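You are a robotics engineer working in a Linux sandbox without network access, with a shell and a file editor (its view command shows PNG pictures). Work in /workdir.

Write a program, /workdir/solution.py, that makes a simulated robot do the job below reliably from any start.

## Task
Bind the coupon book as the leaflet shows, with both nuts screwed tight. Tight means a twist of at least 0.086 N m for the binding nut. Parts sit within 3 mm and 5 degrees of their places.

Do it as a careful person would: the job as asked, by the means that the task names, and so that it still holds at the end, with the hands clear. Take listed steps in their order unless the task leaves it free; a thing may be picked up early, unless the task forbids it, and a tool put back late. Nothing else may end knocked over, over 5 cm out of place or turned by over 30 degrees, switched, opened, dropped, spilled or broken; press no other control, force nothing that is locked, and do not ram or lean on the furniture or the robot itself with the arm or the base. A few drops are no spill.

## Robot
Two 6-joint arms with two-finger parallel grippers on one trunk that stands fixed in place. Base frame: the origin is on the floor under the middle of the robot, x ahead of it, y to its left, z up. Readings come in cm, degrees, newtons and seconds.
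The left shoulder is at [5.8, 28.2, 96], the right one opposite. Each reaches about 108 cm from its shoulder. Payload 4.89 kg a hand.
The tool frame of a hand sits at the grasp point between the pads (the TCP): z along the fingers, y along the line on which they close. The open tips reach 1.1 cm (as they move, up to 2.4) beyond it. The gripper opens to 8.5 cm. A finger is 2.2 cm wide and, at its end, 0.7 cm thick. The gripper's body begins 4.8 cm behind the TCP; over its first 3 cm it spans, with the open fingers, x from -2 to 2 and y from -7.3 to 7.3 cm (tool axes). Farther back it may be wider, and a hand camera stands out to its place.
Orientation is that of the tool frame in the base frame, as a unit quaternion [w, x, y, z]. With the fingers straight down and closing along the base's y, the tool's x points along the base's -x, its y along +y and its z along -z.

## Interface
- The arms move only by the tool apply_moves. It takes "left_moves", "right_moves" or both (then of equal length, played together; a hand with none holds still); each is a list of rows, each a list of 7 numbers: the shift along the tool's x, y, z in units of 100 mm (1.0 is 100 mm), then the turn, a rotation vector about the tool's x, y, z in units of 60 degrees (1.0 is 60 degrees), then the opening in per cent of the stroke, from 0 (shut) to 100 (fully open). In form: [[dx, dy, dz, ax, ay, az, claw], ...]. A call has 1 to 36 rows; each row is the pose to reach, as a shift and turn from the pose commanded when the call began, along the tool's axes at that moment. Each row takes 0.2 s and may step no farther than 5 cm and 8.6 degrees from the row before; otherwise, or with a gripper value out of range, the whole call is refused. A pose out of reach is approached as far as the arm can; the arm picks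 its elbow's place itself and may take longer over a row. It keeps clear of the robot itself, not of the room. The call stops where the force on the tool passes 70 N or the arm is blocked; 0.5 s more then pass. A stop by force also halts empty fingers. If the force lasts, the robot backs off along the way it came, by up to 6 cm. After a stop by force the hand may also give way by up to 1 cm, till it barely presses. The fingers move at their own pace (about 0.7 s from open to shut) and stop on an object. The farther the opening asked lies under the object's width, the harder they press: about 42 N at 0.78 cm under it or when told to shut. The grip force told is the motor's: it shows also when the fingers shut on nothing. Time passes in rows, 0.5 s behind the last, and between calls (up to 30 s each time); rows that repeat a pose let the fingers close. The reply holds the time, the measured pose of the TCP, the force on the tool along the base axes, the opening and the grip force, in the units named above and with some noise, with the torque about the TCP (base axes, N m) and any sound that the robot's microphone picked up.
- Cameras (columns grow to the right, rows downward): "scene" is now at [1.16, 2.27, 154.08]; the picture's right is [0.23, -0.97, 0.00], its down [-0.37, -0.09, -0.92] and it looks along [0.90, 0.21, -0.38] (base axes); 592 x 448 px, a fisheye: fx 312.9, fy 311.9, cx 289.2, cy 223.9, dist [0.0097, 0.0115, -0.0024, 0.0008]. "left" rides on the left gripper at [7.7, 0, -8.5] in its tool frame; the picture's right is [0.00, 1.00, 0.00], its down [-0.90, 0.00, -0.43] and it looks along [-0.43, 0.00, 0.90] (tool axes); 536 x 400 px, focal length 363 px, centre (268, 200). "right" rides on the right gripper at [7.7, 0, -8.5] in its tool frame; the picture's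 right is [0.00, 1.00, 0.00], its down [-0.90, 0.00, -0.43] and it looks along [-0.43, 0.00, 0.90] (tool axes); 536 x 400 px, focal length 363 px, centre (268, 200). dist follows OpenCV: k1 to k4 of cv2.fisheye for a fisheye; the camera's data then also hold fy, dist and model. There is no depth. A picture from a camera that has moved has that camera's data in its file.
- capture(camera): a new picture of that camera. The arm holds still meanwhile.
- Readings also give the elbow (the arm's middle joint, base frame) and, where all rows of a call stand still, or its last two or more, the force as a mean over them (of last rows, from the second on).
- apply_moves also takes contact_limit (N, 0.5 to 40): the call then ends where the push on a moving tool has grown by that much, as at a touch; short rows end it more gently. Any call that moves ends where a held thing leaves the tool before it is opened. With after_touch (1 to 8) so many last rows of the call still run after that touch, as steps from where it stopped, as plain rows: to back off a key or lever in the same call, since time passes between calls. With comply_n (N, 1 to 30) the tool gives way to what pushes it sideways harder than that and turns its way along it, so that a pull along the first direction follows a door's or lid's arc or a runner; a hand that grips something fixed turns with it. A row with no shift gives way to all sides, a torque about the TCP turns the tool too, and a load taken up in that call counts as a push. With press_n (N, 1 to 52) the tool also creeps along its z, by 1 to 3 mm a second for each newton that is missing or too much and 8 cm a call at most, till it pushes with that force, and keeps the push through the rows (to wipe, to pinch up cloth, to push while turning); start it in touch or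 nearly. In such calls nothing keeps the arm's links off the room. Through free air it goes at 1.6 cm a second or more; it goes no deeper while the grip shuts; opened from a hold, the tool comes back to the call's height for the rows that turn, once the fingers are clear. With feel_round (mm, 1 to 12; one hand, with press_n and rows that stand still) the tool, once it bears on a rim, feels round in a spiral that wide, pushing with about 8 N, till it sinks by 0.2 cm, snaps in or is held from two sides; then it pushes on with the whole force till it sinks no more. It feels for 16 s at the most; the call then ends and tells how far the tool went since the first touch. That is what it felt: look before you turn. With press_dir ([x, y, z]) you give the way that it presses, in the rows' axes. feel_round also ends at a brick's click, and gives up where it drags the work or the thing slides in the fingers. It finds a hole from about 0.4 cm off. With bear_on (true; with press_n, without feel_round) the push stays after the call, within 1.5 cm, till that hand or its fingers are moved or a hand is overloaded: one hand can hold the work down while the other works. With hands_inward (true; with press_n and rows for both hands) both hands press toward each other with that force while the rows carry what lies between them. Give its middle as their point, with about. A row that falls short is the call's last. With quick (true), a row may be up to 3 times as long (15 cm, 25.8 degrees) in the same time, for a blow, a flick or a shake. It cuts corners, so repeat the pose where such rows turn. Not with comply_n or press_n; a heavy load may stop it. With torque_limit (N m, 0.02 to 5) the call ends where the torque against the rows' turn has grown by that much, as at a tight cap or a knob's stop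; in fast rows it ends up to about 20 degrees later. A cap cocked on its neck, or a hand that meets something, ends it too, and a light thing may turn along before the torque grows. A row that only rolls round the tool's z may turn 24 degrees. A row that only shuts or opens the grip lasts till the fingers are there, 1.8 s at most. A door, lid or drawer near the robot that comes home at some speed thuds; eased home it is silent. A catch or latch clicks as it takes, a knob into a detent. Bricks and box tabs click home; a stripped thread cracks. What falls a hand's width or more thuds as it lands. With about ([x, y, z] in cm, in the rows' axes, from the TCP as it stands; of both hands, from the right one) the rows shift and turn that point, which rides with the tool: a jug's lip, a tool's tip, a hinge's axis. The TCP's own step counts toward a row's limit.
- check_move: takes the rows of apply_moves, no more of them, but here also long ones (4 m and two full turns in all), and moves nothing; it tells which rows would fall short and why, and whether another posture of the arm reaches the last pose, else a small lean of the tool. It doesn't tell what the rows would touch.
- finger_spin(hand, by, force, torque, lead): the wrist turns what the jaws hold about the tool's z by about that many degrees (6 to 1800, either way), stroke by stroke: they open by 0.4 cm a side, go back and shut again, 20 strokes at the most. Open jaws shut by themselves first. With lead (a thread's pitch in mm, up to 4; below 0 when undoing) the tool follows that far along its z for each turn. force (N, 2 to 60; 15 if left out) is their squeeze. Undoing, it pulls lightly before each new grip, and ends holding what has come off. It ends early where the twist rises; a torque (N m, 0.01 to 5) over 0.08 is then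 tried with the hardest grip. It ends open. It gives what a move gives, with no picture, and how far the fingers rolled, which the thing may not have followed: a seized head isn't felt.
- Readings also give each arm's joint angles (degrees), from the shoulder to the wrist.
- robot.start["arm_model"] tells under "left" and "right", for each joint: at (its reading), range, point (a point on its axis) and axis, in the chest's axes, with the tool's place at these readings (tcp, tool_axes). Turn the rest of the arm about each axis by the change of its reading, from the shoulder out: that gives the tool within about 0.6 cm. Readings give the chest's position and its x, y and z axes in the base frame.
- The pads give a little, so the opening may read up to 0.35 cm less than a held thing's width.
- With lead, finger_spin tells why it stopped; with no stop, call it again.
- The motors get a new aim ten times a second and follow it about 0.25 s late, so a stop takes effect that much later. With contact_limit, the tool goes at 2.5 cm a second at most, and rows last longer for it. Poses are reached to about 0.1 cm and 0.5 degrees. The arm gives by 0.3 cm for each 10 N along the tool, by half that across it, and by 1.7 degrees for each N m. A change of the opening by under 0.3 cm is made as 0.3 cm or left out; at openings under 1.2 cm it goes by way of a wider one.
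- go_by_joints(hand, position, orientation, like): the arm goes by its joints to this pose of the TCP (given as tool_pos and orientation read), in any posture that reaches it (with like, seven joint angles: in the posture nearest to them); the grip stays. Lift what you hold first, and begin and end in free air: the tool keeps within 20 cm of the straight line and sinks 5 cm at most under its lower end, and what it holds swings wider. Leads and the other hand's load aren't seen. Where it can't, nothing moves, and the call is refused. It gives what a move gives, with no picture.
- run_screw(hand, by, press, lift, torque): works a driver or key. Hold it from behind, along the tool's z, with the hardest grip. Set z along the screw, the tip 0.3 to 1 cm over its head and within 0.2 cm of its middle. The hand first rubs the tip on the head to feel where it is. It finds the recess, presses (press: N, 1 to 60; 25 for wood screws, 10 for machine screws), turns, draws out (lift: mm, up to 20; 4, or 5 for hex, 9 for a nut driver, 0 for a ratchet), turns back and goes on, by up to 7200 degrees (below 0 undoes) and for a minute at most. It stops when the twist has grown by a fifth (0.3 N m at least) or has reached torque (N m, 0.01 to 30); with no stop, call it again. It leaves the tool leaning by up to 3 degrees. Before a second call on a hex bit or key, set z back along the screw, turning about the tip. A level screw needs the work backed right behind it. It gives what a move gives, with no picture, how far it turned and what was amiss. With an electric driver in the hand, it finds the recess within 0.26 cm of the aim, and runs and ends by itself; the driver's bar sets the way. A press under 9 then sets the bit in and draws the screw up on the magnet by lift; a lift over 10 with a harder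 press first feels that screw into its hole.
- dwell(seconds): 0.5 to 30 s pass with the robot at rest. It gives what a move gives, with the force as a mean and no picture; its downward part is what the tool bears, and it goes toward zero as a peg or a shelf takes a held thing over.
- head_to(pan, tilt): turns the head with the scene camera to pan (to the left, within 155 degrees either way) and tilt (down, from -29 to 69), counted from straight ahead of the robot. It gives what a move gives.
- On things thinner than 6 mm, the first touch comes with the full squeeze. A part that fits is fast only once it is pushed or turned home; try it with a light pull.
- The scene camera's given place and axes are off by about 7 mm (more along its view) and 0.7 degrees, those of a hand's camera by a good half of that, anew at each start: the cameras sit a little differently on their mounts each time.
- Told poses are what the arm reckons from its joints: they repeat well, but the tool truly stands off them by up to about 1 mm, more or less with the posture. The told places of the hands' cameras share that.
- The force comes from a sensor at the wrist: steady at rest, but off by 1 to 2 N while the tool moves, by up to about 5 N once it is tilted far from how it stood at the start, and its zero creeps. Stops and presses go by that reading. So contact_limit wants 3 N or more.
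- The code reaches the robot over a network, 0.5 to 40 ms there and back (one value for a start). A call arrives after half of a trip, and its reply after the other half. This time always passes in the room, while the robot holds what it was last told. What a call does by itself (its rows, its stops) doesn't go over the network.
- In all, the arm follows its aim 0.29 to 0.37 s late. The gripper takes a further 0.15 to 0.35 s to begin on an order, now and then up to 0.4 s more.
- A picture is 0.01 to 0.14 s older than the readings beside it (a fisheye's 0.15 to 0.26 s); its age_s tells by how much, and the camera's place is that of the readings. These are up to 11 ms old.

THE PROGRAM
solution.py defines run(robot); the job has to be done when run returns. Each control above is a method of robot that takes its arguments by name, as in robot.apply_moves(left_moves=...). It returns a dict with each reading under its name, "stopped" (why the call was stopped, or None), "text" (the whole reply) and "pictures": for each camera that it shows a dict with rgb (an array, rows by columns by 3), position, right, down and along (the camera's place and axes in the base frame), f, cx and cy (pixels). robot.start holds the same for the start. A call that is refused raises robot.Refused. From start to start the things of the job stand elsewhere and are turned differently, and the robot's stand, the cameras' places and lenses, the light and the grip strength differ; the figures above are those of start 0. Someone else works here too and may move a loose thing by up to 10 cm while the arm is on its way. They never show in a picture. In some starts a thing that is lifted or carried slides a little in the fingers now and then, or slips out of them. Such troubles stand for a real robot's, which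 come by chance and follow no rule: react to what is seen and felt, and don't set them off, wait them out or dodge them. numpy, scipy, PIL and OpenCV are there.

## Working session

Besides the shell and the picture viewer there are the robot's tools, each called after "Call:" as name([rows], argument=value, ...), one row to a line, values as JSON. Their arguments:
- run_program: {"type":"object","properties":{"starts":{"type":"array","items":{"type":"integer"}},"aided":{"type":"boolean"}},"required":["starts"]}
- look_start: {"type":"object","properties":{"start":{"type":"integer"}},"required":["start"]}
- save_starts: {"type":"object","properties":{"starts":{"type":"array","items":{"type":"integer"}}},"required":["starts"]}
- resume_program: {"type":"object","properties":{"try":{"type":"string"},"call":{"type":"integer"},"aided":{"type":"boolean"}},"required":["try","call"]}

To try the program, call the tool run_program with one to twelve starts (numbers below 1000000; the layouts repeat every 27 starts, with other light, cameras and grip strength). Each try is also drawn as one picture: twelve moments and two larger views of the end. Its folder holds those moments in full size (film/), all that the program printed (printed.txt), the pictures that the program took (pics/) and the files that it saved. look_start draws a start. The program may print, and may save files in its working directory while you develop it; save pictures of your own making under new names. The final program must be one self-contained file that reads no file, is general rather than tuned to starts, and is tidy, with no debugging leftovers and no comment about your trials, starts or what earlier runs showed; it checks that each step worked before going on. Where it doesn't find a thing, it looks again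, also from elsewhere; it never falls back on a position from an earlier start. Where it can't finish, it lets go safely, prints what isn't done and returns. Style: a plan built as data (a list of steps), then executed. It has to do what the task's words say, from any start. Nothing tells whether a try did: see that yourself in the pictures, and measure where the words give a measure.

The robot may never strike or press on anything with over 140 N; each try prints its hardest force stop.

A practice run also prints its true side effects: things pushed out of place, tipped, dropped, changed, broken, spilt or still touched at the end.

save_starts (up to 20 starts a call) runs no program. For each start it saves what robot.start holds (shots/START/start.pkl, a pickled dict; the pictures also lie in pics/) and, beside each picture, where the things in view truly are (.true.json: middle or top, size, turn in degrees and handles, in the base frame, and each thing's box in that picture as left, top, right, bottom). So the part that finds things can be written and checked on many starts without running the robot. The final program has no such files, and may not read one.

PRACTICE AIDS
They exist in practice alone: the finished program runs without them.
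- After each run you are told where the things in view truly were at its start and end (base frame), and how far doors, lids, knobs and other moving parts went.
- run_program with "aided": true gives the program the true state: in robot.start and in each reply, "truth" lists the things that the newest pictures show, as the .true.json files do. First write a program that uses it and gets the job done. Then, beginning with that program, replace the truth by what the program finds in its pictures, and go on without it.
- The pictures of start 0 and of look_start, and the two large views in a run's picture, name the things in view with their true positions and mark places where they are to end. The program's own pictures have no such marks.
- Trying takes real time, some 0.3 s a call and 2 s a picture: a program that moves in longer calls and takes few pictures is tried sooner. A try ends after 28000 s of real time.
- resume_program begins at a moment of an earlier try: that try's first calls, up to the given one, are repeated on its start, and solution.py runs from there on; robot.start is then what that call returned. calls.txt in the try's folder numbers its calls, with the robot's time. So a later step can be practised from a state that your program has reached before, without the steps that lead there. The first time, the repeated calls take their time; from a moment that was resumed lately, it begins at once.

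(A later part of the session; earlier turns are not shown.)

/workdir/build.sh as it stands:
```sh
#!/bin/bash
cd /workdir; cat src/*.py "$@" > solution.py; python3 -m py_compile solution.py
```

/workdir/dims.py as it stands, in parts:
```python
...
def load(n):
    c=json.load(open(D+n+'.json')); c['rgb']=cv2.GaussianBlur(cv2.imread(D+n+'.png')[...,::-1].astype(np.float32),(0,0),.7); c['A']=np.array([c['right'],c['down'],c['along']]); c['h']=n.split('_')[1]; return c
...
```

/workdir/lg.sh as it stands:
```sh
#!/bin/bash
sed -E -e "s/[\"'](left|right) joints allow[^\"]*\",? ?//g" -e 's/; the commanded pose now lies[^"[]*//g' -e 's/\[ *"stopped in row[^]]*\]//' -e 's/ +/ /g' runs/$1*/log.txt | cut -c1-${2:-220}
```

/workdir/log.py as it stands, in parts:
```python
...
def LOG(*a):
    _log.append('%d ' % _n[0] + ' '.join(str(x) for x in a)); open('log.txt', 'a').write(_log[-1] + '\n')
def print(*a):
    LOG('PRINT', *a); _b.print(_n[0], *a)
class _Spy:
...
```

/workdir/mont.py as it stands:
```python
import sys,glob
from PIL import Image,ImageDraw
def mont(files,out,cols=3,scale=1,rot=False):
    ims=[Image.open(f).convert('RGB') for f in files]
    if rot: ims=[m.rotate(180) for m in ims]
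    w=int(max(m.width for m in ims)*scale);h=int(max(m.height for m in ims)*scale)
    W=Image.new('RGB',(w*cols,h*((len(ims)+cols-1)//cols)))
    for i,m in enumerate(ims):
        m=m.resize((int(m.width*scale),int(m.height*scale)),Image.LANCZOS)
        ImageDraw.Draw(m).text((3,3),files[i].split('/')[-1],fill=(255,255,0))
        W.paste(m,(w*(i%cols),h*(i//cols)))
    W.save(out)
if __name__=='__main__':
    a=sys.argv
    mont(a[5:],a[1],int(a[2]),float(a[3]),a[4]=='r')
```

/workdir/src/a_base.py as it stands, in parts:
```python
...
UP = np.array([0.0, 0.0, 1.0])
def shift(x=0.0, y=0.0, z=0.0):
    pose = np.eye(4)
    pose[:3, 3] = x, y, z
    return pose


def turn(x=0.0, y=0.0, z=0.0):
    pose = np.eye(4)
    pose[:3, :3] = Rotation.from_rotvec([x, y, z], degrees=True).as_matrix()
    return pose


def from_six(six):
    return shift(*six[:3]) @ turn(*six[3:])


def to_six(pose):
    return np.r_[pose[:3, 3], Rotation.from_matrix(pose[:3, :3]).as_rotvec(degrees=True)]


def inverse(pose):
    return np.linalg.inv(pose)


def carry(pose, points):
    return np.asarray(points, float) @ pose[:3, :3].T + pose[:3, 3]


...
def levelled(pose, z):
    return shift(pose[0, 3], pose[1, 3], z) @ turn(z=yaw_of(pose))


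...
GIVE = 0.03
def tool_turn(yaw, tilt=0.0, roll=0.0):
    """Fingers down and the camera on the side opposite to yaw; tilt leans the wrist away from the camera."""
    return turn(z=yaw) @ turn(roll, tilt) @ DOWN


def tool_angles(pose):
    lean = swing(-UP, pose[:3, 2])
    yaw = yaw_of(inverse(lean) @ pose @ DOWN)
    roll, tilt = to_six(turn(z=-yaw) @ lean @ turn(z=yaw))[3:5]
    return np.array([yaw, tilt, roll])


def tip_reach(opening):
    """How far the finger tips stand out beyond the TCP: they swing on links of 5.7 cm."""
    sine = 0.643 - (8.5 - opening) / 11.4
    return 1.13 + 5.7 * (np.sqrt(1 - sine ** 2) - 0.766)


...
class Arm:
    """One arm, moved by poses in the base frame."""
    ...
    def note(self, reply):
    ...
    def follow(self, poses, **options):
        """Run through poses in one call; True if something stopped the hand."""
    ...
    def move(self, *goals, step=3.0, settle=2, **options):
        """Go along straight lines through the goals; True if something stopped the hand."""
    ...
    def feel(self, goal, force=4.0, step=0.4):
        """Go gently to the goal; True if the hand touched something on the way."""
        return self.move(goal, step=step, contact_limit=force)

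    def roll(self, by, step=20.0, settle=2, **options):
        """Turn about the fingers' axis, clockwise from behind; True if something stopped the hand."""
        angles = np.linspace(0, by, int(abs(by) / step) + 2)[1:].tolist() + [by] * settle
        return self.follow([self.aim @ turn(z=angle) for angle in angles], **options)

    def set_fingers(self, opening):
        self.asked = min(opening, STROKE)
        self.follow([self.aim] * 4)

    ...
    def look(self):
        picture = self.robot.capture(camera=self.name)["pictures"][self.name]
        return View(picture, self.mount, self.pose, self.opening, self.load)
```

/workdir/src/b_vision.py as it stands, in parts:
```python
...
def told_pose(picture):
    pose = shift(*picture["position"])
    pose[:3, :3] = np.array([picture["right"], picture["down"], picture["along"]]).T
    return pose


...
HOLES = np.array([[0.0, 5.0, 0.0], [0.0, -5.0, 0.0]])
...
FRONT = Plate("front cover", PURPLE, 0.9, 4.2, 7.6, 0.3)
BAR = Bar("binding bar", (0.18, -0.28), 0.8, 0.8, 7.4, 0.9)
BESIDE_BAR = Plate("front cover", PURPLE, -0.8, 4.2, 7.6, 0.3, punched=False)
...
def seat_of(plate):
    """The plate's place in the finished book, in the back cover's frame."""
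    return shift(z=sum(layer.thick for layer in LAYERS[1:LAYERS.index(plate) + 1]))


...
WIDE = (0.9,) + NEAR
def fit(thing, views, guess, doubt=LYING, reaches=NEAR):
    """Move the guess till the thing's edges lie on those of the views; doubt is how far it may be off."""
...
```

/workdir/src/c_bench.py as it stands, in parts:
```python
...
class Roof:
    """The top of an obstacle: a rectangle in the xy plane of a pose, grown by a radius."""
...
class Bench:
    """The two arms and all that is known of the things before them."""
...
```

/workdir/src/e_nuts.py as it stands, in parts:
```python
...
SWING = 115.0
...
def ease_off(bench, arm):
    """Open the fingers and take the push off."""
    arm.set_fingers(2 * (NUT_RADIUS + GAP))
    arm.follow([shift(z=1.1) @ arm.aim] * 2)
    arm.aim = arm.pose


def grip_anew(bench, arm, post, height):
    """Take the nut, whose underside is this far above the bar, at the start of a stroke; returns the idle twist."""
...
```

```bash
cd /workdir && ls runs/017_start3 runs/009_start0; head -c 1200 runs/017_start3/calls.txt; echo; cat rb.py; cat x4.py | head -60; grep -h "close_on" runs/*/log.txt runs/*/printed.txt | head -30
```

```text
runs/009_start0:
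calls.txt
film
film.png
pics
printed.txt
solution.py

runs/017_start3:
calls.txt
film
film.png
log.txt
pics
printed.txt
solution.py
1 3.6 s apply_moves
2 7.3 s apply_moves
3 9.9 s apply_moves
4 9.9 s capture
5 12.0 s apply_moves
6 12.0 s capture
7 14.0 s apply_moves
8 14.1 s capture
9 17.5 s apply_moves
10 20.1 s apply_moves
11 20.1 s capture
12 22.2 s apply_moves
13 22.2 s capture
14 24.2 s apply_moves
15 24.3 s capture
16 29.4 s apply_moves
17 29.4 s capture
18 34.5 s apply_moves
19 36.7 s apply_moves
20 36.8 s capture
21 40.6 s apply_moves
22 40.6 s capture
23 45.1 s apply_moves
24 45.1 s capture
25 47.3 s apply_moves
26 50.1 s apply_moves
27 56.2 s apply_moves
28 58.6 s apply_moves
29 58.6 s capture
30 63.7 s apply_moves
31 65.7 s apply_moves
32 65.7 s capture
33 69.6 s apply_moves
34 69.6 s capture
35 74.1 s apply_moves
36 74.1 s capture
37 76.2 s apply_moves
38 79.5 s apply_moves
39 83.2 s apply_moves
40 83.2 s capture
41 91.7 s apply_moves
42 91.7 s capture
43 93.4 s apply_moves
44 95.4 s apply_moves
45 97.4 s apply_moves
46 99.2 s apply_moves
47 99.2 s capture
48 102.4 s apply_moves
49 102.4 s capture
50 104.5 s apply_moves
51 105.9 s apply_moves
52 105.9 s capture
53 107.5 s apply_moves
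54 107.5 s capture
55 109.1 s apply_moves
56 109.1 s capture
57 110.7 s apply_moves
58 110.8 s capture
59 113.3 s app
def rebuild(robot):
    import pickle
    st=pickle.load(open('/workdir/shots/4/start.pkl','rb')) if 0 else None
    b=Bench.__new__(Bench); b.arms=[]
    for n,m in (('left',[0.02,-0.06,0.42,-0.56,-0.03,0.05]),('right',[-0.03,-0.09,0.13,0.19,0.05,-0.14])):
        a=Arm.__new__(Arm); a.robot=robot; a.name=n; a.side=1 if n=='left' else -1; a.shoulder=np.array([6,42*a.side,96.])
        a.note(robot.dwell(seconds=.5)); a.aim=a.pose; a.asked=STROKE; a.mount=from_six(m); a.load=None; a.calibrated=True
        a.eye=inverse(a.pose)@told_pose(robot.capture(camera=n)['pictures'][n]); b.arms.append(a)
    b.active=b.arms[1]; b.level=74.62; b.wall=98; b.book=from_six([80.71,-9.74,74.92,0,0,-.2]); b.top=BAR; b.loose={}; b.nuts=[]; b.bound={}; b.failed=[]; b.fixtures=[]
    return b
def st(arm,tag): LOG(tag,to_six(arm.pose)[:3],tool_angles(arm.pose),'open',arm.opening,arm.squeeze,'F',arm.force,'M',arm.moment.round(3))
def run(robot):
    robot=_Spy(robot); b=rebuild(robot); L,R=b.arms; st(R,'start')
    xy=np.array([80.78,-14.85]); z=79.85
    R.asked=3.0
    R.move(shift(z=.7)@R.aim)
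    R.move(shift(*xy,z+.5)@tool_turn(110),shift(*xy,z)@tool_turn(110)); st(R,'ready')
    R.set_fingers(0); st(R,'shut')
    R.follow([R.aim]*6,press_n=10); st(R,'press')
    R.follow([R.aim@turn(z=a) for a in np.arange(1,6)*8]+[R.aim@turn(z=40)]*2,press_n=10); st(R,'40')
    R.look()
    out=[]
    for k in range(50):
        R.follow([R.aim@turn(z=1.7)]*4); out.append('%.1f:%.2f(%.2f,%.0f)'%(tool_angles(R.pose)[0],R.moment[2],R.pose[2,3],R.force[2]))
        if R.moment[2]>.6 or R.reply['stopped']: break
    for i in range(0,len(out),8): LOG(' '.join(out[i:i+8]))
    R.look()
    R.set_fingers(3); R.move(shift(z=5)@R.aim); R.look()
45 close_on [-0.05  0.04 -0.  ] 4.88 17.6 [-0.1 -0.6  1.4]
72 close_on [ 0.02 -0.01 -0.02] 5.67 18.3 [-0.5  0.3 -0.7]
93 close_on [ 0.03 -0.03  0.03] 5.72 17.2 [-0.1 -0.2  1.4]
116 close_on [ 0.   -0.04 -0.06] 4.88 17.6 [-0.7 -0.6 -1. ]
137 close_on [-0.04  0.02 -0.08] 5.08 17.8 [-0.6 -0.7  1. ]
164 close_on [ 0.01 -0.03  0.04] 1.6 16.9 [-0.3  0.  -1.5]
186 close_on [ 0.05 -0.02 -0.05] 1.6 16.4 [ 0.2 -0.7 -0.8]
213 close_on [-0.05  0.02 -0.02] 1.8 17.7 [-0.9 -0.5 -0.6]
315 close_on [-0.01 -0.02 -0.01] 1.75 17.6 [-0.1 -0.6 -1. ]
514 close_on [ 0.03 -0.01 -0.02] 1.8 17.9 [-0.3 -0.2  0.3]
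541 close_on [-0.02  0.   -0.05] 1.8 18.0 [-0.8 -0.8  1. ]
565 close_on [0.07 0.03 0.05] 1.85 17.6 [-0.1 -0.9  0.3]
589 close_on [0.06 0.02 0.  ] 1.8 17.5 [-0.8 -0.6  0.9]
613 close_on [-0.01 -0.04  0.06] 1.85 17.9 [-0.7  0.2  3.8]
```

```bash
cd /workdir && cat > solution.py <<'E'
def run(robot):
    r = robot.apply_moves(left_moves=[[0,0,0,0,0,0,0]]*6, right_moves=[[0,0,0,0,0,0,0]]*6)
    r = robot.dwell(seconds=0.5)
    print(r['left_grasp_force'], r['right_grasp_force'], r['left_grip_width'])
E
```

```text
(no output)
```

Call:
run_program(starts=[0,1,2,3,5,7,9,10,12,15])

```text
start 0: the program ran to its end; ended at 4 s after 2 calls; force stops 0; side effects: none; picture: runs/018_start0/film.png
truly, at the start (base frame, cm): blue coupon middle [76.3, 6.7, 75.6], turned -90.0 degrees; green coupon middle [67.4, -36.3, 75.6], turned -90.0 degrees; yellow coupon middle [67.5, 6.7, 75.6], turned -90.0 degrees; pink coupon middle [76.2, -36.3, 75.6], turned -90.0 degrees; front cover middle [85.5, 6.7, 75.6], turned -90.0 degrees; binding bar middle [86.2, -41.3, 75.0], turned -61.0 degrees; binding nut middle [94.8, -12.8, 75.0], turned -93.0 degrees; binding nut middle [93.1, -33.8, 75.2], turned 122.0 degrees; back cover middle [78.7, -14.8, 76.0], turned -90.0 degrees; brown work board middle [78.7, -14.8, 74.7], turned -90.0 degrees
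truly, at the end (base frame, cm): blue coupon middle [76.3, 6.7, 75.6], turned -90.0 degrees; green coupon middle [67.4, -36.3, 75.6], turned -90.0 degrees; yellow coupon middle [67.5, 6.7, 75.6], turned -90.0 degrees; pink coupon middle [76.2, -36.3, 75.6], turned -90.0 degrees; front cover middle [85.5, 6.7, 75.6], turned -90.0 degrees; binding bar middle [86.2, -41.3, 75.0], turned -61.0 degrees; back cover middle [78.7, -14.8, 76.0], turned -90.0 degrees; brown work board middle [78.7, -14.8, 74.7], turned -90.0 degrees
33.7 34.1 0.0

start 1: the program ran to its end; ended at 4 s after 2 calls; force stops 0; side effects: none; picture: runs/018_start1/film.png
truly, at the start (base frame, cm): blue coupon middle [76.3, 1.7, 75.6], turned -90.0 degrees; green coupon middle [67.4, -41.3, 75.6], turned -90.0 degrees; yellow coupon middle [67.5, 1.7, 75.6], turned -90.0 degrees; pink coupon middle [76.2, -41.3, 75.6], turned -90.0 degrees; front cover middle [85.5, 1.7, 75.6], turned -90.0 degrees; binding bar middle [90.8, -40.2, 75.0], turned 120.0 degrees; binding nut middle [69.4, -18.7, 75.2], turned 80.0 degrees; binding nut middle [69.5, -23.8, 75.2], turned -21.0 degrees; back cover middle [78.7, -19.8, 76.0], turned -90.0 degrees; brown work board middle [78.7, -19.8, 74.7], turned -90.0 degrees; coupon book leaflet middle [108.6, -19.1, 87.3], turned -94.0 degrees
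truly, at the end (base frame, cm): blue coupon middle [76.3, 1.7, 75.6], turned -90.0 degrees; green coupon middle [67.4, -41.3, 75.6], turned -90.0 degrees; yellow coupon middle [67.5, 1.7, 75.6], turned -90.0 degrees; pink coupon middle [76.2, -41.3, 75.6], turned -90.0 degrees; front cover middle [85.5, 1.7, 75.6], turned -90.0 degrees; binding bar middle [90.8, -40.2, 75.0], turned 120.0 degrees; binding nut middle [69.4, -18.7, 75.2], turned 80.0 degrees; binding nut middle [69.5, -23.8, 75.2], turned -21.0 degrees; back cover middle [78.7, -19.8, 76.0], turned -90.0 degrees; brown work board middle [78.7, -19.8, 74.7], turned -90.0 degrees; coupon book leaflet middle [108.6, -19.1, 87.3], turned -94.0 degrees
35.8 24.3 0.0

start 2: the program ran to its end; ended at 4 s after 2 calls; force stops 0; side effects: none; picture: runs/018_start2/film.png
truly, at the start (base frame, cm): blue coupon middle [81.3, 16.7, 75.6], turned -90.0 degrees; green coupon middle [72.4, -26.3, 75.6], turned -90.0 degrees; yellow coupon middle [72.5, 16.7, 75.6], turned -90.0 degrees; pink coupon middle [81.2, -26.3, 75.6], turned -90.0 degrees; front cover middle [90.5, 16.7, 75.6], turned -90.0 degrees; binding bar middle [74.3, -1.1, 75.0], turned 95.0 degrees; binding nut middle [92.8, -14.1, 75.2], turned 21.0 degrees; back cover middle [83.7, -4.8, 76.0], turned -90.0 degrees; brown work board middle [83.7, -4.8, 74.7], turned -90.0 degrees
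truly, at the end (base frame, cm): blue coupon middle [81.3, 16.7, 75.6], turned -90.0 degrees; green coupon middle [72.4, -26.3, 75.6], turned -90.0 degrees; yellow coupon middle [72.5, 16.7, 75.6], turned -90.0 degrees; pink coupon middle [81.2, -26.3, 75.6], turned -90.0 degrees; front cover middle [90.5, 16.7, 75.6], turned -90.0 degrees; binding bar middle [74.3, -1.1, 75.0], turned 95.0 degrees; binding nut middle [92.8, -14.1, 75.2], turned 21.0 degrees; back cover middle [83.7, -4.8, 76.0], turned -90.0 degrees; brown work board middle [83.7, -4.8, 74.7], turned -90.0 degrees
32.0 35.4 0.0

start 3: the program ran to its end; ended at 4 s after 2 calls; force stops 0; side effects: none; picture: runs/018_start3/film.png
truly, at the start (base frame, cm): blue coupon middle [76.3, 16.7, 75.6], turned -90.0 degrees; green coupon middle [67.4, -26.3, 75.6], turned -90.0 degrees; yellow coupon middle [67.5, 16.7, 75.6], turned -90.0 degrees; pink coupon middle [76.2, -26.3, 75.6], turned -90.0 degrees; front cover middle [85.5, 16.7, 75.6], turned -90.0 degrees; binding bar middle [89.0, -27.1, 75.0], turned -89.0 degrees; binding nut middle [90.7, -12.3, 75.2], turned 70.0 degrees; binding nut middle [68.6, 0.3, 75.2], turned 27.0 degrees; back cover middle [78.7, -4.8, 76.0], turned -90.0 degrees; brown work board middle [78.7, -4.8, 74.7], turned -90.0 degrees
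truly, at the end (base frame, cm): blue coupon middle [76.3, 16.7, 75.6], turned -90.0 degrees; green coupon middle [67.4, -26.3, 75.6], turned -90.0 degrees; yellow coupon middle [67.5, 16.7, 75.6], turned -90.0 degrees; pink coupon middle [76.2, -26.3, 75.6], turned -90.0 degrees; front cover middle [85.5, 16.7, 75.6], turned -90.0 degrees; binding nut middle [68.6, 0.3, 75.2], turned 27.0 degrees; back cover middle [78.7, -4.8, 76.0], turned -90.0 degrees; brown work board middle [78.7, -4.8, 74.7], turned -90.0 degrees
14.6 18.7 0.0

start 5: the program ran to its end; ended at 4 s after 2 calls; force stops 0; side effects: none; picture: runs/018_start5/film.png
truly, at the start (base frame, cm): blue coupon middle [86.3, 21.7, 75.6], turned -90.0 degrees; green coupon middle [77.4, -21.3, 75.6], turned -90.0 degrees; yellow coupon middle [77.5, 21.7, 75.6], turned -90.0 degrees; pink coupon middle [86.2, -21.3, 75.6], turned -90.0 degrees; front cover middle [95.5, 21.7, 75.6], turned -90.0 degrees; binding bar middle [92.9, -24.1, 75.0], turned -81.0 degrees; binding nut middle [84.7, -10.3, 75.2], turned -33.0 degrees; binding nut middle [72.2, 11.2, 74.9], turned -75.0 degrees; back cover middle [88.7, 0.2, 76.0], turned -90.0 degrees; brown work board middle [88.7, 0.2, 74.7], turned -90.0 degrees
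truly, at the end (base frame, cm): blue coupon middle [86.3, 21.7, 75.6], turned -90.0 degrees; green coupon middle [77.4, -21.3, 75.6], turned -90.0 degrees; yellow coupon middle [77.5, 21.7, 75.6], turned -90.0 degrees; pink coupon middle [86.2, -21.3, 75.6], turned -90.0 degrees; front cover middle [95.5, 21.7, 75.6], turned -90.0 degrees; binding bar middle [92.9, -24.1, 75.0], turned -81.0 degrees; binding nut middle [72.2, 11.2, 74.9], turned -75.0 degrees; back cover middle [88.7, 0.2, 76.0], turned -90.0 degrees; brown work board middle [88.7, 0.2, 74.7], turned -90.0 degrees
34.1 34.9 0.0

start 7: the program ran to its end; ended at 4 s after 2 calls; force stops 0; side effects: none; picture: runs/018_start7/film.png
truly, at the start (base frame, cm): blue coupon middle [76.3, 16.7, 75.6], turned -90.0 degrees; green coupon middle [67.4, -26.3, 75.6], turned -90.0 degrees; yellow coupon middle [67.5, 16.7, 75.6], turned -90.0 degrees; pink coupon middle [76.2, -26.3, 75.6], turned -90.0 degrees; front cover middle [85.5, 16.7, 75.6], turned -90.0 degrees; binding bar middle [64.0, -6.2, 75.0], turned 84.0 degrees; binding nut middle [94.8, -24.1, 75.0], turned -160.0 degrees; binding nut middle [95.0, 19.4, 74.9], turned 49.0 degrees; back cover middle [78.7, -4.8, 76.0], turned -90.0 degrees; brown work board middle [78.7, -4.8, 74.7], turned -90.0 degrees
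truly, at the end (base frame, cm): blue coupon middle [76.3, 16.7, 75.6], turned -90.0 degrees; green coupon middle [67.4, -26.3, 75.6], turned -90.0 degrees; yellow coupon middle [67.5, 16.7, 75.6], turned -90.0 degrees; pink coupon middle [76.2, -26.3, 75.6], turned -90.0 degrees; front cover middle [85.5, 16.7, 75.6], turned -90.0 degrees; binding bar middle [64.0, -6.2, 75.0], turned 84.0 degrees; binding nut middle [95.0, 19.4, 74.9], turned 49.0 degrees; back cover middle [78.7, -4.8, 76.0], turned -90.0 degrees; brown work board middle [78.7, -4.8, 74.7], turned -90.0 degrees
22.6 22.7 0.0

start 9: the program ran to its end; ended at 4 s after 2 calls; force stops 0; side effects: none; picture: runs/018_start9/film.png
truly, at the start (base frame, cm): blue coupon middle [86.3, 6.7, 75.6], turned -90.0 degrees; green coupon middle [77.4, -36.3, 75.6], turned -90.0 degrees; yellow coupon middle [77.5, 6.7, 75.6], turned -90.0 degrees; pink coupon middle [86.2, -36.3, 75.6], turned -90.0 degrees; front cover middle [95.5, 6.7, 75.6], turned -90.0 degrees; binding bar middle [96.4, -25.2, 75.0], turned 179.0 degrees; binding nut middle [93.1, -33.1, 75.2], turned -95.0 degrees; binding nut middle [79.5, -18.9, 75.2], turned 138.0 degrees
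truly, at the end (base frame, cm): blue coupon middle [86.3, 6.7, 75.6], turned -90.0 degrees; green coupon middle [77.4, -36.3, 75.6], turned -90.0 degrees; yellow coupon middle [77.5, 6.7, 75.6], turned -90.0 degrees; pink coupon middle [86.2, -36.3, 75.6], turned -90.0 degrees; front cover middle [95.5, 6.7, 75.6], turned -90.0 degrees; binding bar middle [96.4, -25.2, 75.0], turned 179.0 degrees; binding nut middle [79.5, -18.9, 75.2], turned 138.0 degrees
30.4 28.4 0.0

start 10: the program ran to its end; ended at 4 s after 2 calls; force stops 0; side effects: none; picture: runs/018_start10/film.png
truly, at the start (base frame, cm): blue coupon middle [81.3, 6.7, 75.6], turned -90.0 degrees; green coupon middle [72.4, -36.3, 75.6], turned -90.0 degrees; yellow coupon middle [72.5, 6.7, 75.6], turned -90.0 degrees; pink coupon middle [81.2, -36.3, 75.6], turned -90.0 degrees; front cover middle [90.5, 6.7, 75.6], turned -90.0 degrees; binding bar middle [75.6, -12.8, 75.0], turned -80.0 degrees; binding nut middle [65.8, 5.0, 74.6], turned 89.0 degrees; back cover middle [83.7, -14.8, 76.0], turned -90.0 degrees; brown work board middle [83.7, -14.8, 74.7], turned -90.0 degrees
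truly, at the end (base frame, cm): blue coupon middle [81.3, 6.7, 75.6], turned -90.0 degrees; green coupon middle [72.4, -36.3, 75.6], turned -90.0 degrees; yellow coupon middle [72.5, 6.7, 75.6], turned -90.0 degrees; pink coupon middle [81.2, -36.3, 75.6], turned -90.0 degrees; front cover middle [90.5, 6.7, 75.6], turned -90.0 degrees; binding bar middle [75.6, -12.8, 75.0], turned -80.0 degrees; binding nut middle [65.8, 5.0, 74.6], turned 89.0 degrees; back cover middle [83.7, -14.8, 76.0], turned -90.0 degrees; brown work board middle [83.7, -14.8, 74.7], turned -90.0 degrees
30.8 32.4 0.0

start 12: the program ran to its end; ended at 4 s after 2 calls; force stops 0; side effects: none; picture: runs/018_start12/film.png
truly, at the start (base frame, cm): blue coupon middle [81.3, 1.7, 75.6], turned -90.0 degrees; green coupon middle [72.4, -41.3, 75.6], turned -90.0 degrees; yellow coupon middle [72.5, 1.7, 75.6], turned -90.0 degrees; pink coupon middle [81.2, -41.3, 75.6], turned -90.0 degrees; front cover middle [90.5, 1.7, 75.6], turned -90.0 degrees; binding bar middle [75.5, -20.6, 75.0], turned 97.0 degrees; binding nut middle [90.5, -30.1, 75.2], turned -168.0 degrees; binding nut middle [69.6, -17.5, 75.2], turned -34.0 degrees
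truly, at the end (base frame, cm): blue coupon middle [81.3, 1.7, 75.6], turned -90.0 degrees; green coupon middle [72.4, -41.3, 75.6], turned -90.0 degrees; yellow coupon middle [72.5, 1.7, 75.6], turned -90.0 degrees; pink coupon middle [81.2, -41.3, 75.6], turned -90.0 degrees; front cover middle [90.5, 1.7, 75.6], turned -90.0 degrees; binding bar middle [75.5, -20.6, 75.0], turned 97.0 degrees; binding nut middle [69.6, -17.5, 75.2], turned -34.0 degrees
29.8 29.7 0.0

start 15: the program ran to its end; ended at 4 s after 2 calls; force stops 0; side effects: none; picture: runs/018_start15/film.png
truly, at the start (base frame, cm): blue coupon middle [81.3, 6.7, 75.6], turned -90.0 degrees; green coupon middle [72.4, -36.3, 75.6], turned -90.0 degrees; yellow coupon middle [72.5, 6.7, 75.6], turned -90.0 degrees; pink coupon middle [81.2, -36.3, 75.6], turned -90.0 degrees; front cover middle [90.5, 6.7, 75.6], turned -90.0 degrees; binding bar middle [93.7, -33.9, 75.0], turned -168.0 degrees; binding nut middle [66.9, -10.9, 74.9], turned 71.0 degrees; binding nut middle [93.7, -22.4, 75.2], turned -99.0 degrees; back cover middle [83.7, -14.8, 76.0], turned -90.0 degrees; brown work board middle [83.7, -14.8, 74.7], turned -90.0 degrees
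truly, at the end (base frame, cm): blue coupon middle [81.3, 6.7, 75.6], turned -90.0 degrees; green coupon middle [72.4, -36.3, 75.6], turned -90.0 degrees; yellow coupon middle [72.5, 6.7, 75.6], turned -90.0 degrees; pink coupon middle [81.2, -36.3, 75.6], turned -90.0 degrees; front cover middle [90.5, 6.7, 75.6], turned -90.0 degrees; binding bar middle [93.7, -33.9, 75.0], turned -168.0 degrees; binding nut middle [66.9, -10.9, 74.9], turned 71.0 degrees; back cover middle [83.7, -14.8, 76.0], turned -90.0 degrees; brown work board middle [83.7, -14.8, 74.7], turned -90.0 degrees
21.9 20.1 0.0
```

```bash
cd /workdir && ./lg.sh 017 200 | grep -E "calibrate|survey" ; cat > rb.py <<'E'
def rebuild(robot, mounts, book, level=74.6):
    b=Bench.__new__(Bench); b.arms=[]
    for n,m in zip(('left','right'),mounts):
        a=Arm.__new__(Arm); a.robot=robot; a.name=n; a.side=1 if n=='left' else -1; a.shoulder=np.array([6,42*a.side,96.])
        a.note(robot.dwell(seconds=.5)); a.aim=a.pose; a.asked=a.opening; a.mount=from_six(m); a.load=None; a.calibrated=True
        a.eye=inverse(a.pose)@told_pose(robot.capture(camera=n)['pictures'][n]); b.arms.append(a)
    b.active=b.arms[1]; b.level=level; b.wall=98; b.book=from_six(book); b.top=BAR; b.loose={}; b.nuts=[]; b.capped={0,1}; b.tight={}; b.home=None; b.failed=[]; b.fixtures=[Roof(shift(z=level), radius=np.inf)]
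    return b
def st(arm,tag): LOG(tag,to_six(arm.pose)[:3],tool_angles(arm.pose),'open',arm.opening,arm.squeeze,'F',arm.force,'M',arm.moment.round(3))
E
```

```text
26 calibrate right green coupon [0.28 0. 0.98 0.33 0.04 0.07]
38 calibrate left yellow coupon [ 0.17 0.08 0.41 -0.21 0.35 0.65]
40 survey level 74.62206869417673 wall 97.60177622144533 board [78.77 -4.83 74.55 0.12 -0.37 -0.16] book [80.83 -4.86 74.92 -0. -0. -0.64] [('blue coupon', array([78.49, 16.83, 75.83, -0.54])), ('gree
```

```bash
cd /workdir && cat > x5.py <<'E'
def run(robot):
    robot=_Spy(robot); b=rebuild(robot,([0.17,0.08,0.41,-0.21,0.35,0.65],[0.28,0,0.98,0.33,0.04,0.07]),[80.98,-4.93,74.89,0,0,-3.3]); L,R=b.arms; st(R,'start')
    R.asked=3.0
    print(robot.r.dwell(seconds=1)['text'])
    for s in (0.5,3):
        ms=[]
        for k in range(8): R.note(robot.r.dwell(seconds=s)); ms.append(R.moment[2])
        print('dwell',s,np.array(ms))
    for n in (2,8):
        ms=[]
        for k in range(8): R.follow([R.aim]*n); ms.append(R.moment[2])
        print('rows',n,np.array(ms))
    for P in (3,5,7,10,0):
        idle=grip_anew(b,R,0,0.0); R.look()
        if P: R.follow([R.aim]*5,press_n=P)
        ms=[];fs=[];zs=[]
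        for k in range(14):
            R.follow([R.aim@turn(z=5)]*4,**({'press_n':P} if P else {})); ms.append(R.moment[2]); fs.append(R.force); zs.append(R.pose[2,3])
        print('P',P,'idle',idle,np.array(ms),'F',np.mean(fs,0),'z',zs[0],zs[-1])
        ease_off(b,R)
        R.roll(tool_angles(R.aim)[0]-SWING,settle=2); v=R.look()
        f=fit(BESIDE_BAR,[v],b.book@seat_of(FRONT),(5,5,.1,.1,.1,30),WIDE); print('book',to_six(f.pose),f.quality)
        b.book=levelled(f.pose,b.book[2,3]) if P==-1 else b.book
E
./build.sh log.py rb.py x5.py
```

```text
(no output)
```

Call:
resume_program(try="017_start3", call=381)

```text
start 3: the program ran to its end; ended at 931 s after 151 calls; force stops 0; side effects: none; picture: runs/019_start3/film.png
truly, at the start (base frame, cm): blue coupon middle [76.3, 16.7, 75.6], turned -90.0 degrees; green coupon middle [67.4, -26.3, 75.6], turned -90.0 degrees; yellow coupon middle [67.5, 16.7, 75.6], turned -90.0 degrees; pink coupon middle [76.2, -26.3, 75.6], turned -90.0 degrees; front cover middle [85.5, 16.7, 75.6], turned -90.0 degrees; binding bar middle [89.0, -27.1, 75.0], turned -89.0 degrees; binding nut middle [90.7, -12.3, 75.2], turned 70.0 degrees; binding nut middle [68.6, 0.3, 75.2], turned 27.0 degrees; back cover middle [78.7, -4.8, 76.0], turned -90.0 degrees; brown work board middle [78.7, -4.8, 74.7], turned -90.0 degrees
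truly, at the end (base frame, cm): blue coupon middle [76.0, 1.8, 75.0], turned -175.0 degrees; green coupon middle [76.0, 1.8, 75.2], turned -175.0 degrees; yellow coupon middle [76.0, 1.8, 75.4], turned -175.0 degrees; pink coupon middle [76.0, 1.8, 75.6], turned -175.0 degrees; front cover middle [76.1, 1.4, 75.8], turned -175.0 degrees; binding bar middle [76.2, -0.3, 76.4], turned 5.0 degrees; binding nut middle [71.3, -0.7, 77.5], turned -150.0 degrees; binding nut middle [81.2, 0.2, 77.5], turned 157.0 degrees; back cover middle [76.1, 1.7, 76.0], turned -175.0 degrees; brown work board middle [78.8, -4.8, 74.7], turned -90.0 degrees; coupon book leaflet middle [107.7, -3.7, 87.3], turned -94.0 degrees
4 time: 715.5
left_tool_pos: [55.05, 42.06, 97.43]
left_orientation: [-0.001, -0.707, 0.708, -0.003]
left_wrist_force: [-1.2, -0.3, 0.5]
left_mean force: [-1.55, -0.66, 0.77]
left_moment: [0.08, -0.16, -0.01]
left_grip_width: 8.47
left_grasp_force: 0.0
left_joint angles: [-16.1, 2.3, 0.0, 113.2, 115.6, 89.7, 73.8]
left_elbow: [7.8, 41.81, 138.5]
right_tool_pos: [81.29, 0.15, 80.9]
right_orientation: [0.0, 0.517, 0.856, -0.001]
right_wrist_force: [-0.6, -0.5, -1.6]
right_mean force: [-0.45, -0.74, -1.6]
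right_moment: [0.07, -0.11, -0.02]
right_grip_width: 2.95
right_grasp_force: 0.1
right_joint angles: [20.3, 62.1, 0.0, 43.8, 105.8, 90.0, 82.5]
right_elbow: [41.0, -28.3, 115.9]
chest position: [0.01, -0.0, 96.0]
chest axes: [[1.0, 0.0, 0.0], [0.0, 1.0, 0.0], [0.0, 0.0, 1.0]]
head pan, tilt: [-7.0, 44.2]
4 dwell 0.5 [-0.01 -0.02 -0.02 -0.02 -0.01 -0.02 -0.01 -0.01]
4 dwell 3 [-0.03 -0.02 -0.01 -0.01 -0.02 -0.01 -0.01 -0.02]
12 rows 2 [-0.01 -0.01 -0.02 -0.02 -0.02  0.   -0.01  0.  ]
20 rows 8 [-0.02 -0.02 -0.01 -0.01 -0.02  0.   -0.01 -0.01]
39 P 3 idle 0.02 [0.04 0.07 0.09 0.06 0.08 0.1  0.09 0.09 0.09 0.11 0.08 0.07 0.09 0.04] F [-1.31 -0.52  3.06] z 79.85 79.9
43 book [81.21 -4.17 75.99  0.    0.    4.1 ] 0.075
62 P 5 idle 0.01 [0.12 0.13 0.12 0.06 0.09 0.1  0.09 0.08 0.09 0.1  0.11 0.11 0.08 0.08] F [-3.09 -0.96  5.19] z 79.89 79.92
66 book [81.21 -3.84 75.99  0.    0.    3.24] 0.15
85 P 7 idle 0.030000000000000002 [0.13 0.14 0.11 0.08 0.09 0.06 0.1  0.09 0.1  0.1  0.14 0.11 0.13 0.06] F [-1.99 -1.4   7.34] z 79.83 79.92
89 book [81.15 -3.88 75.99  0.    0.    3.28] 0.125
108 P 10 idle 0.03 [0.12 0.14 0.18 0.15 0.08 0.11 0.12 0.09 0.08 0.11 0.13 0.16 0.11 0.09] F [-3.84 -2.1   9.7 ] z 79.84 79.87
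112 book [80.84 -3.95 75.99  0.    0.    2.6 ] 0.075
130 P 0 idle -0.005 [0.04 0.05 0.05 0.07 0.06 0.03 0.07 0.07 0.03 0.06 0.05 0.07 0.05 0.04] F [-0.53 -0.91 -0.9 ] z 79.83 79.83
134 book [81.17 -4.43 75.99 -0.   -0.   13.15] 0.075
```

```bash
cd /workdir && ls runs/019_start3/pics | head -40; python3 mont.py v/a.png 4 0.7 n $(ls runs/019_start3/pics/*right.png | tail -10)
```

```text
432_left.json
432_left.png
434_right.json
434_right.png
473_right.json
473_right.png
493_right.json
493_right.png
497_right.json
497_right.png
517_right.json
517_right.png
521_right.json
521_right.png
540_right.json
540_right.png
544_right.json
544_right.png
564_right.json
564_right.png
568_right.json
568_right.png
586_right.json
586_right.png
```

View /workdir/v/a.png

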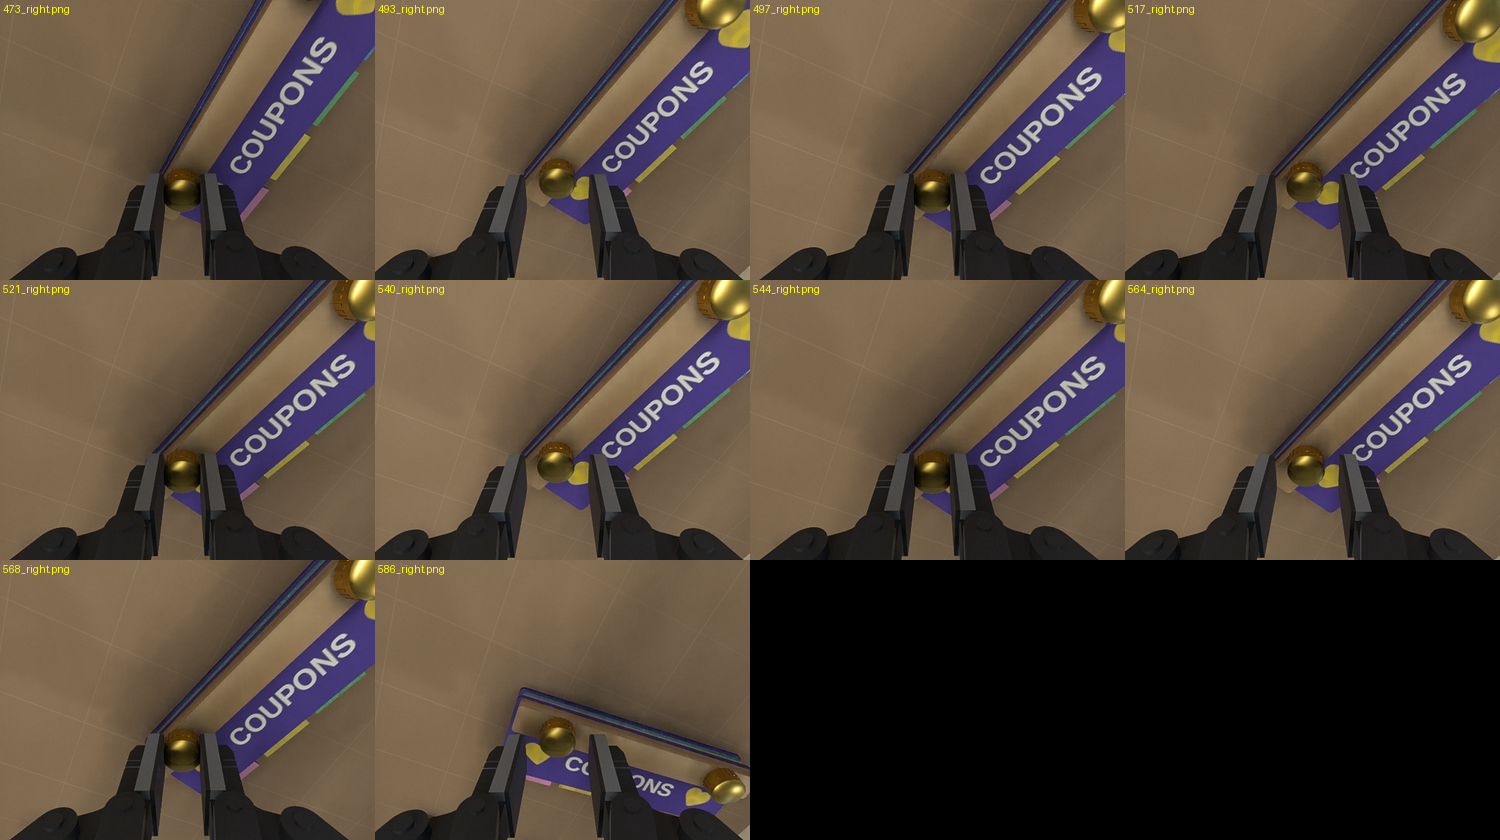

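```bash
cd /workdir && cat > x5.py <<'E'
def run(robot):
    robot=_Spy(robot); b=rebuild(robot,([0.17,0.08,0.41,-0.21,0.35,0.65],[0.28,0,0.98,0.33,0.04,0.07]),[80.98,-4.93,74.89,0,0,-3.3]); L,R=b.arms; st(R,'start')
    R.asked=3.0
    top=carry(b.book@seat_of(BAR),HOLES[0])+1.2*UP
    for P,w in ((20,1.25),(35,1.25),(35,0.0)):
        R.roll(tool_angles(R.aim)[0]-SWING,settle=0)
        tool=shift(*top+tip_reach(w)*UP)@tool_turn(SWING)
        R.move(shift(z=0.6)@tool,step=.5); R.set_fingers(w); zero=R.moment[2]
        R.feel(shift(z=-.4)@tool,force=3,step=.1); st(R,'touch'); print('tip over top',R.pose[2,3]-tool[2,3])
        R.follow([R.aim]*8,press_n=P); st(R,'press'); R.look()
        ms=[];fs=[];zs=[]
        for k in range(16):
            R.follow([R.aim@turn(z=5)]*4,press_n=P); ms.append(R.moment[2]); fs.append(R.force); zs.append(R.pose[2,3])
            if ms[-1]>0.24: break
        print('P',P,w,'zero',zero,np.array(ms),'F',np.mean(fs,0),'z',zs[0],zs[-1],R.opening); R.look()
        R.follow([shift(z=GIVE*P+.8)@R.aim]*3); R.aim=R.pose; st(R,'off')
E
./build.sh log.py rb.py x5.py
```

```text
(no output)
```

Call:
resume_program(try="017_start3", call=381)

```text
start 3: the program ran to its end; ended at 785 s after 52 calls; force stops 0; side effects: book cover is still touched; book bar is still touched; book nut2 is still touched; picture: runs/020_start3/film.png
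truly, at the start (base frame, cm): blue coupon middle [76.3, 16.7, 75.6], turned -90.0 degrees; green coupon middle [67.4, -26.3, 75.6], turned -90.0 degrees; yellow coupon middle [67.5, 16.7, 75.6], turned -90.0 degrees; pink coupon middle [76.2, -26.3, 75.6], turned -90.0 degrees; front cover middle [85.5, 16.7, 75.6], turned -90.0 degrees; binding bar middle [89.0, -27.1, 75.0], turned -89.0 degrees; binding nut middle [90.7, -12.3, 75.2], turned 70.0 degrees; binding nut middle [68.6, 0.3, 75.2], turned 27.0 degrees; back cover middle [78.7, -4.8, 76.0], turned -90.0 degrees; brown work board middle [78.7, -4.8, 74.7], turned -90.0 degrees
truly, at the end (base frame, cm): green coupon middle [81.7, -5.2, 75.2], turned -63.0 degrees; yellow coupon middle [81.7, -5.2, 75.4], turned -63.0 degrees; pink coupon middle [81.7, -5.2, 75.6], turned -63.0 degrees; front cover middle [82.0, -5.0, 75.8], turned -63.0 degrees; binding bar middle [83.5, -4.3, 76.4], turned 117.0 degrees; binding nut middle [81.2, 0.2, 77.5], turned -71.0 degrees; back cover middle [81.8, -5.2, 76.0], turned -63.0 degrees; brown work board middle [78.8, -4.8, 74.7], turned -90.0 degrees; coupon book leaflet middle [107.7, -3.7, 87.3], turned -94.0 degrees
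8 tip over top -0.11365894474592153
26 P 20 1.25 zero -0.02 [ 0.07  0.06 -0.01  0.02  0.08 -0.03  0.04  0.08  0.08  0.05  0.09  0.06  0.04  0.04  0.02  0.06] F [ 0.72  0.96 19.81] z 80.43 80.43 0.85
32 tip over top -0.12365894474591244
41 P 35 1.25 zero -0.01 [0.05 0.08 0.06 0.07 0.03 0.12 0.44] F [-8.11 -4.93 29.34] z 80.32 78.33 1.88
47 tip over top -0.4237111095325048
50 P 35 0.0 zero -0.04 [0.47] F [-7.9 -5.9 34.4] z 78.33 78.33 1.88
```

```bash
cd /workdir && cat > x5.py <<'E'
def tr(rep):
    T=rep['truth']; 
    if not hasattr(tr,'s'): tr.s=1; print([t for t in T if 'nut' in str(t)][:1])
    nuts=[t for t in T if 'nut' in t['name']]; n=max(nuts,key=lambda t:t['middle'][1]); bk=[t for t in T if 'front' in t['name']][0]
    k=[k for k in n if 'turn' in k][0]
    return round(n[k]-bk[k],1), round(bk[k],1)
def run(robot):
    robot=_Spy(robot); b=rebuild(robot,([0.17,0.08,0.41,-0.21,0.35,0.65],[0.28,0,0.98,0.33,0.04,0.07]),[80.98,-4.93,74.89,0,0,-3.3]); L,R=b.arms; st(R,'start')
    R.asked=3.0; R.look()
    for P in (8,8,12):
        R.roll(tool_angles(R.aim)[0]-SWING,settle=2); zs=[]
        for k in range(3): R.follow([R.aim]); zs.append(R.moment[2])
        idle=grip_anew(b,R,0,0.0); R.look(); z=np.mean(zs)
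        R.follow([R.aim]*5,press_n=P)
        out=[]
        for k in range(20):
            R.follow([R.aim@turn(z=5)]*4,press_n=P); out.append('%.2f:%s'%(R.moment[2]-z,tr(R.reply)[0]))
        print('P',P,'zero %.3f idle %.3f'%(z,idle),' '.join(out),'book',tr(R.reply)[1])
        ease_off(b,R); print('after',tr(R.reply))
    R.move(shift(z=5)@R.aim)
E
./build.sh log.py rb.py x5.py; python3 -c "
import json;d=json.load(open('shots/3/pics/000_scene.true.json'));print(str(d)[:700])"
```

```text
{'time_s': 0.0, 'things': [{'name': 'blue coupon', 'centre': [76.3, 16.7, 75.6], 'size': [14.8, 5.7, 0.2], 'yaw': -90.0, 'tilt': 0, 'foot_top_z': [75.5, 75.7], 'box': [192, 223, 234, 238]}, {'name': 'green coupon', 'centre': [67.4, -26.3, 75.6], 'size': [14.8, 5.7, 0.2], 'yaw': -90.0, 'tilt': 0, 'foot_top_z': [75.5, 75.7], 'box': [318, 229, 365, 245]}, {'name': 'yellow coupon', 'centre': [67.5, 16.7, 75.6], 'size': [14.8, 5.7, 0.2], 'yaw': -90.0, 'tilt': 0, 'foot_top_z': [75.5, 75.7], 'box': [189, 241, 234, 258]}, {'name': 'pink coupon', 'centre': [76.2, -26.3, 75.6], 'size': [14.8, 5.7, 0.2], 'yaw': -90.0, 'tilt': 0, 'foot_top_z': [75.5, 75.7], 'box': [314, 213, 357, 227]}, {'name': 'front 
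```

```bash
cd /workdir && sed -i "s/t\['middle'\]\[1\]/t['centre'][1]/; s/k=\[k for k in n if 'turn' in k\]\[0\]/k='yaw'/; s/T=rep\['truth'\]; /T=rep['truth']; T=T['things'] if isinstance(T,dict) else T/" x5.py && ./build.sh log.py rb.py x5.py
```

```text
(no output)
```

Call:
resume_program(try="017_start3", call=381, aided=true)

```text
start 3: the program ran to its end; ended at 842 s after 99 calls; force stops 0; side effects: none; picture: runs/021_start3/film.png
truly, at the start (base frame, cm): blue coupon middle [76.3, 16.7, 75.6], turned -90.0 degrees; green coupon middle [67.4, -26.3, 75.6], turned -90.0 degrees; yellow coupon middle [67.5, 16.7, 75.6], turned -90.0 degrees; pink coupon middle [76.2, -26.3, 75.6], turned -90.0 degrees; front cover middle [85.5, 16.7, 75.6], turned -90.0 degrees; binding bar middle [89.0, -27.1, 75.0], turned -89.0 degrees; binding nut middle [90.7, -12.3, 75.2], turned 70.0 degrees; binding nut middle [68.6, 0.3, 75.2], turned 27.0 degrees; back cover middle [78.7, -4.8, 76.0], turned -90.0 degrees; brown work board middle [78.7, -4.8, 74.7], turned -90.0 degrees
truly, at the end (base frame, cm): blue coupon middle [78.9, -4.8, 75.0], turned -93.0 degrees; green coupon middle [78.9, -4.8, 75.2], turned -93.0 degrees; yellow coupon middle [78.9, -4.8, 75.4], turned -93.0 degrees; pink coupon middle [78.9, -4.8, 75.6], turned -94.0 degrees; front cover middle [79.3, -4.8, 75.8], turned -93.0 degrees; binding bar middle [81.0, -4.9, 76.4], turned 87.0 degrees; binding nut middle [80.7, -9.9, 77.5], turned -69.0 degrees; binding nut middle [81.2, 0.1, 77.5], turned -120.0 degrees; back cover middle [79.0, -4.8, 76.0], turned -93.0 degrees; brown work board middle [78.8, -4.8, 74.7], turned -90.0 degrees; coupon book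 leaflet middle [107.7, -3.7, 87.3], turned -94.0 degrees
15 [{'name': 'binding nut', 'centre': [81.2, 0.1, 77.5], 'size': [1.9, 1.9, 1.2], 'yaw': -85.0, 'tilt': 0, 'foot_top_z': [76.9, 78.1]}]
34 P 8 zero -0.027 idle 0.020 0.06:8.0 0.09:4.0 0.12:-1.0 0.10:-6.0 0.12:-11.0 0.11:-13.0 0.11:-15.0 0.12:-16.0 0.02:-16.0 0.10:-16.0 0.11:-16.0 0.14:-17.0 0.11:-17.0 0.10:-17.0 0.10:-18.0 0.11:-18.0 0.14:-18.0 0.11:-19.0 0.11:-19.0 0.07:-19.0 book -93.0
36 after (-19.0, -93.0)
65 P 8 zero -0.030 idle 0.010 0.12:-19.0 0.09:-19.0 0.12:-20.0 0.13:-20.0 0.13:-20.0 0.14:-20.0 0.14:-21.0 0.12:-21.0 0.13:-21.0 0.12:-21.0 0.11:-22.0 0.08:-22.0 0.12:-22.0 0.15:-22.0 0.13:-22.0 0.12:-23.0 0.11:-23.0 0.14:-23.0 0.10:-23.0 0.12:-24.0 book -93.0
67 after (-24.0, -93.0)
96 P 12 zero -0.013 idle -0.005 0.10:-24.0 0.09:-24.0 0.09:-24.0 0.07:-24.0 0.10:-24.0 0.10:-24.0 0.10:-25.0 0.12:-25.0 0.10:-25.0 0.11:-25.0 0.11:-25.0 0.07:-26.0 0.08:-26.0 0.11:-26.0 0.06:-26.0 0.12:-26.0 0.13:-26.0 0.13:-27.0 0.12:-27.0 0.12:-27.0 book -93.0
98 after (-27.0, -93.0)
```

```bash
cd /workdir && cat dev.py; cat > pic.py <<'E'
import sys,glob,os
def pics(run):
    d=glob.glob('/workdir/runs/%s*'%run)[0]
    calls=[int(l.split()[0]) for l in open(d+'/calls.txt') if 'capture' in l]
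    fs=sorted(f for f in glob.glob(d+'/pics/*.png') if not os.path.basename(f).startswith('000'))
    fs.sort(key=lambda f:int(os.path.basename(f).split('_')[0]))
    return d,calls,fs
if __name__=='__main__':
    d,calls,fs=pics(sys.argv[1])
    m=dict(zip(calls[-len(fs):],fs[-len(calls):]))
    print(' '.join(m[int(c)] for c in sys.argv[2:]))
E
python3 -c "
import pic;d,c,f=pic.pics('017');print(len(c),len(f),c[-5:],f[-3:],f[:3])"
```

```text
import glob,json,pickle,sys,time
exec(''.join(open(f).read() for f in sorted(glob.glob('/workdir/src/*.py'))))
np.set_printoptions(precision=2,suppress=True,linewidth=170)
def loadview(f,opening=8.5,mount=np.eye(4),load=None,eye=None):
    c=json.load(open(f[:-3]+'json')); c['rgb']=cv2.imread(f)[...,::-1].copy()
    if eye is None:
        eye=np.eye(4); eye[:3,:3]=np.array([[0,1,0],[-.9028,0,-.4302],[-.4302,0,.9028]]).T; eye[:3,3]=7.76,0,-8.5
    return View(c,mount,told_pose(c)@inverse(eye),opening,load)
def draw(v,fits=(),s=1):
    im=np.clip(v.rgb,0,255).astype(np.uint8)[...,::-1].copy()
    im[(cv2.morphologyEx(v.free,cv2.MORPH_GRADIENT,np.ones((2,2),np.uint8))>0)]=(255,255,0)
    im=cv2.resize(im,None,fx=s,fy=s,interpolation=cv2.INTER_CUBIC)
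    for f in fits:
        for e in f.edges:
            if e.view is not v: continue
            for p,m in zip(v.project(carry(f.pose,e.points)),e.misses(f.pose)):
                cv2.circle(im,tuple(np.round(((p+.5)*s-.5)*16).astype(int)),16,(0,255,0) if abs(m)<.9 else (0,0,255),-1,cv2.LINE_AA,4)
    return im
def grid(ims,cols,out='/workdir/v/a.png'):
    ims=list(ims); ims+=[ims[0]*0]*(-len(ims)%cols)
    cv2.imwrite(out,np.vstack([np.hstack(ims[i:i+cols]) for i in range(0,len(ims),cols)]))
def truth(s):
    th={}
    for k in (s%27,s%27+27):
        for c in ['scene','left','right']:
            try: d=json.load(open(f'/workdir/shots/{k}/pics/000_{c}.true.json'))
            except: continue
            for t in d['things']: th.setdefault((t['name'],tuple(np.round(t['centre'][:2]))),t)
    return list(th.values())
PL=[BACK,BLUE,GREEN,YELLOW,PINK,FRONT,BAR]
def truepose(s,p):
    T={t['name']:t for t in truth(s)}
    if p is BACK: return shift(*np.add(T['blue coupon']['centre'],[4.4,-21.5,-.7]))
    t=T[p.name]; return shift(*t['centre'][:2],(74.6 if p is BAR else 75.5)+p.thick)@turn(z=t['yaw']+90)@shift((p.fore_at(p.tab or 0)-p.spine)/2)
def eyes(s):
    st=pickle.load(open(f'/workdir/shots/{s}/start.pkl','rb'))
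    class R: start=st
    return {h:Arm(R,h).eye for h in ('left','right')}
111 111 [604, 606, 608, 610, 617] ['/workdir/runs/017_start3/pics/664_left.png', '/workdir/runs/017_start3/pics/666_left.png', '/workdir/runs/017_start3/pics/673_left.png'] ['/workdir/runs/017_start3/pics/005_left.png', '/workdir/runs/017_start3/pics/007_left.png', '/workdir/runs/017_start3/pics/010_left.png']
```

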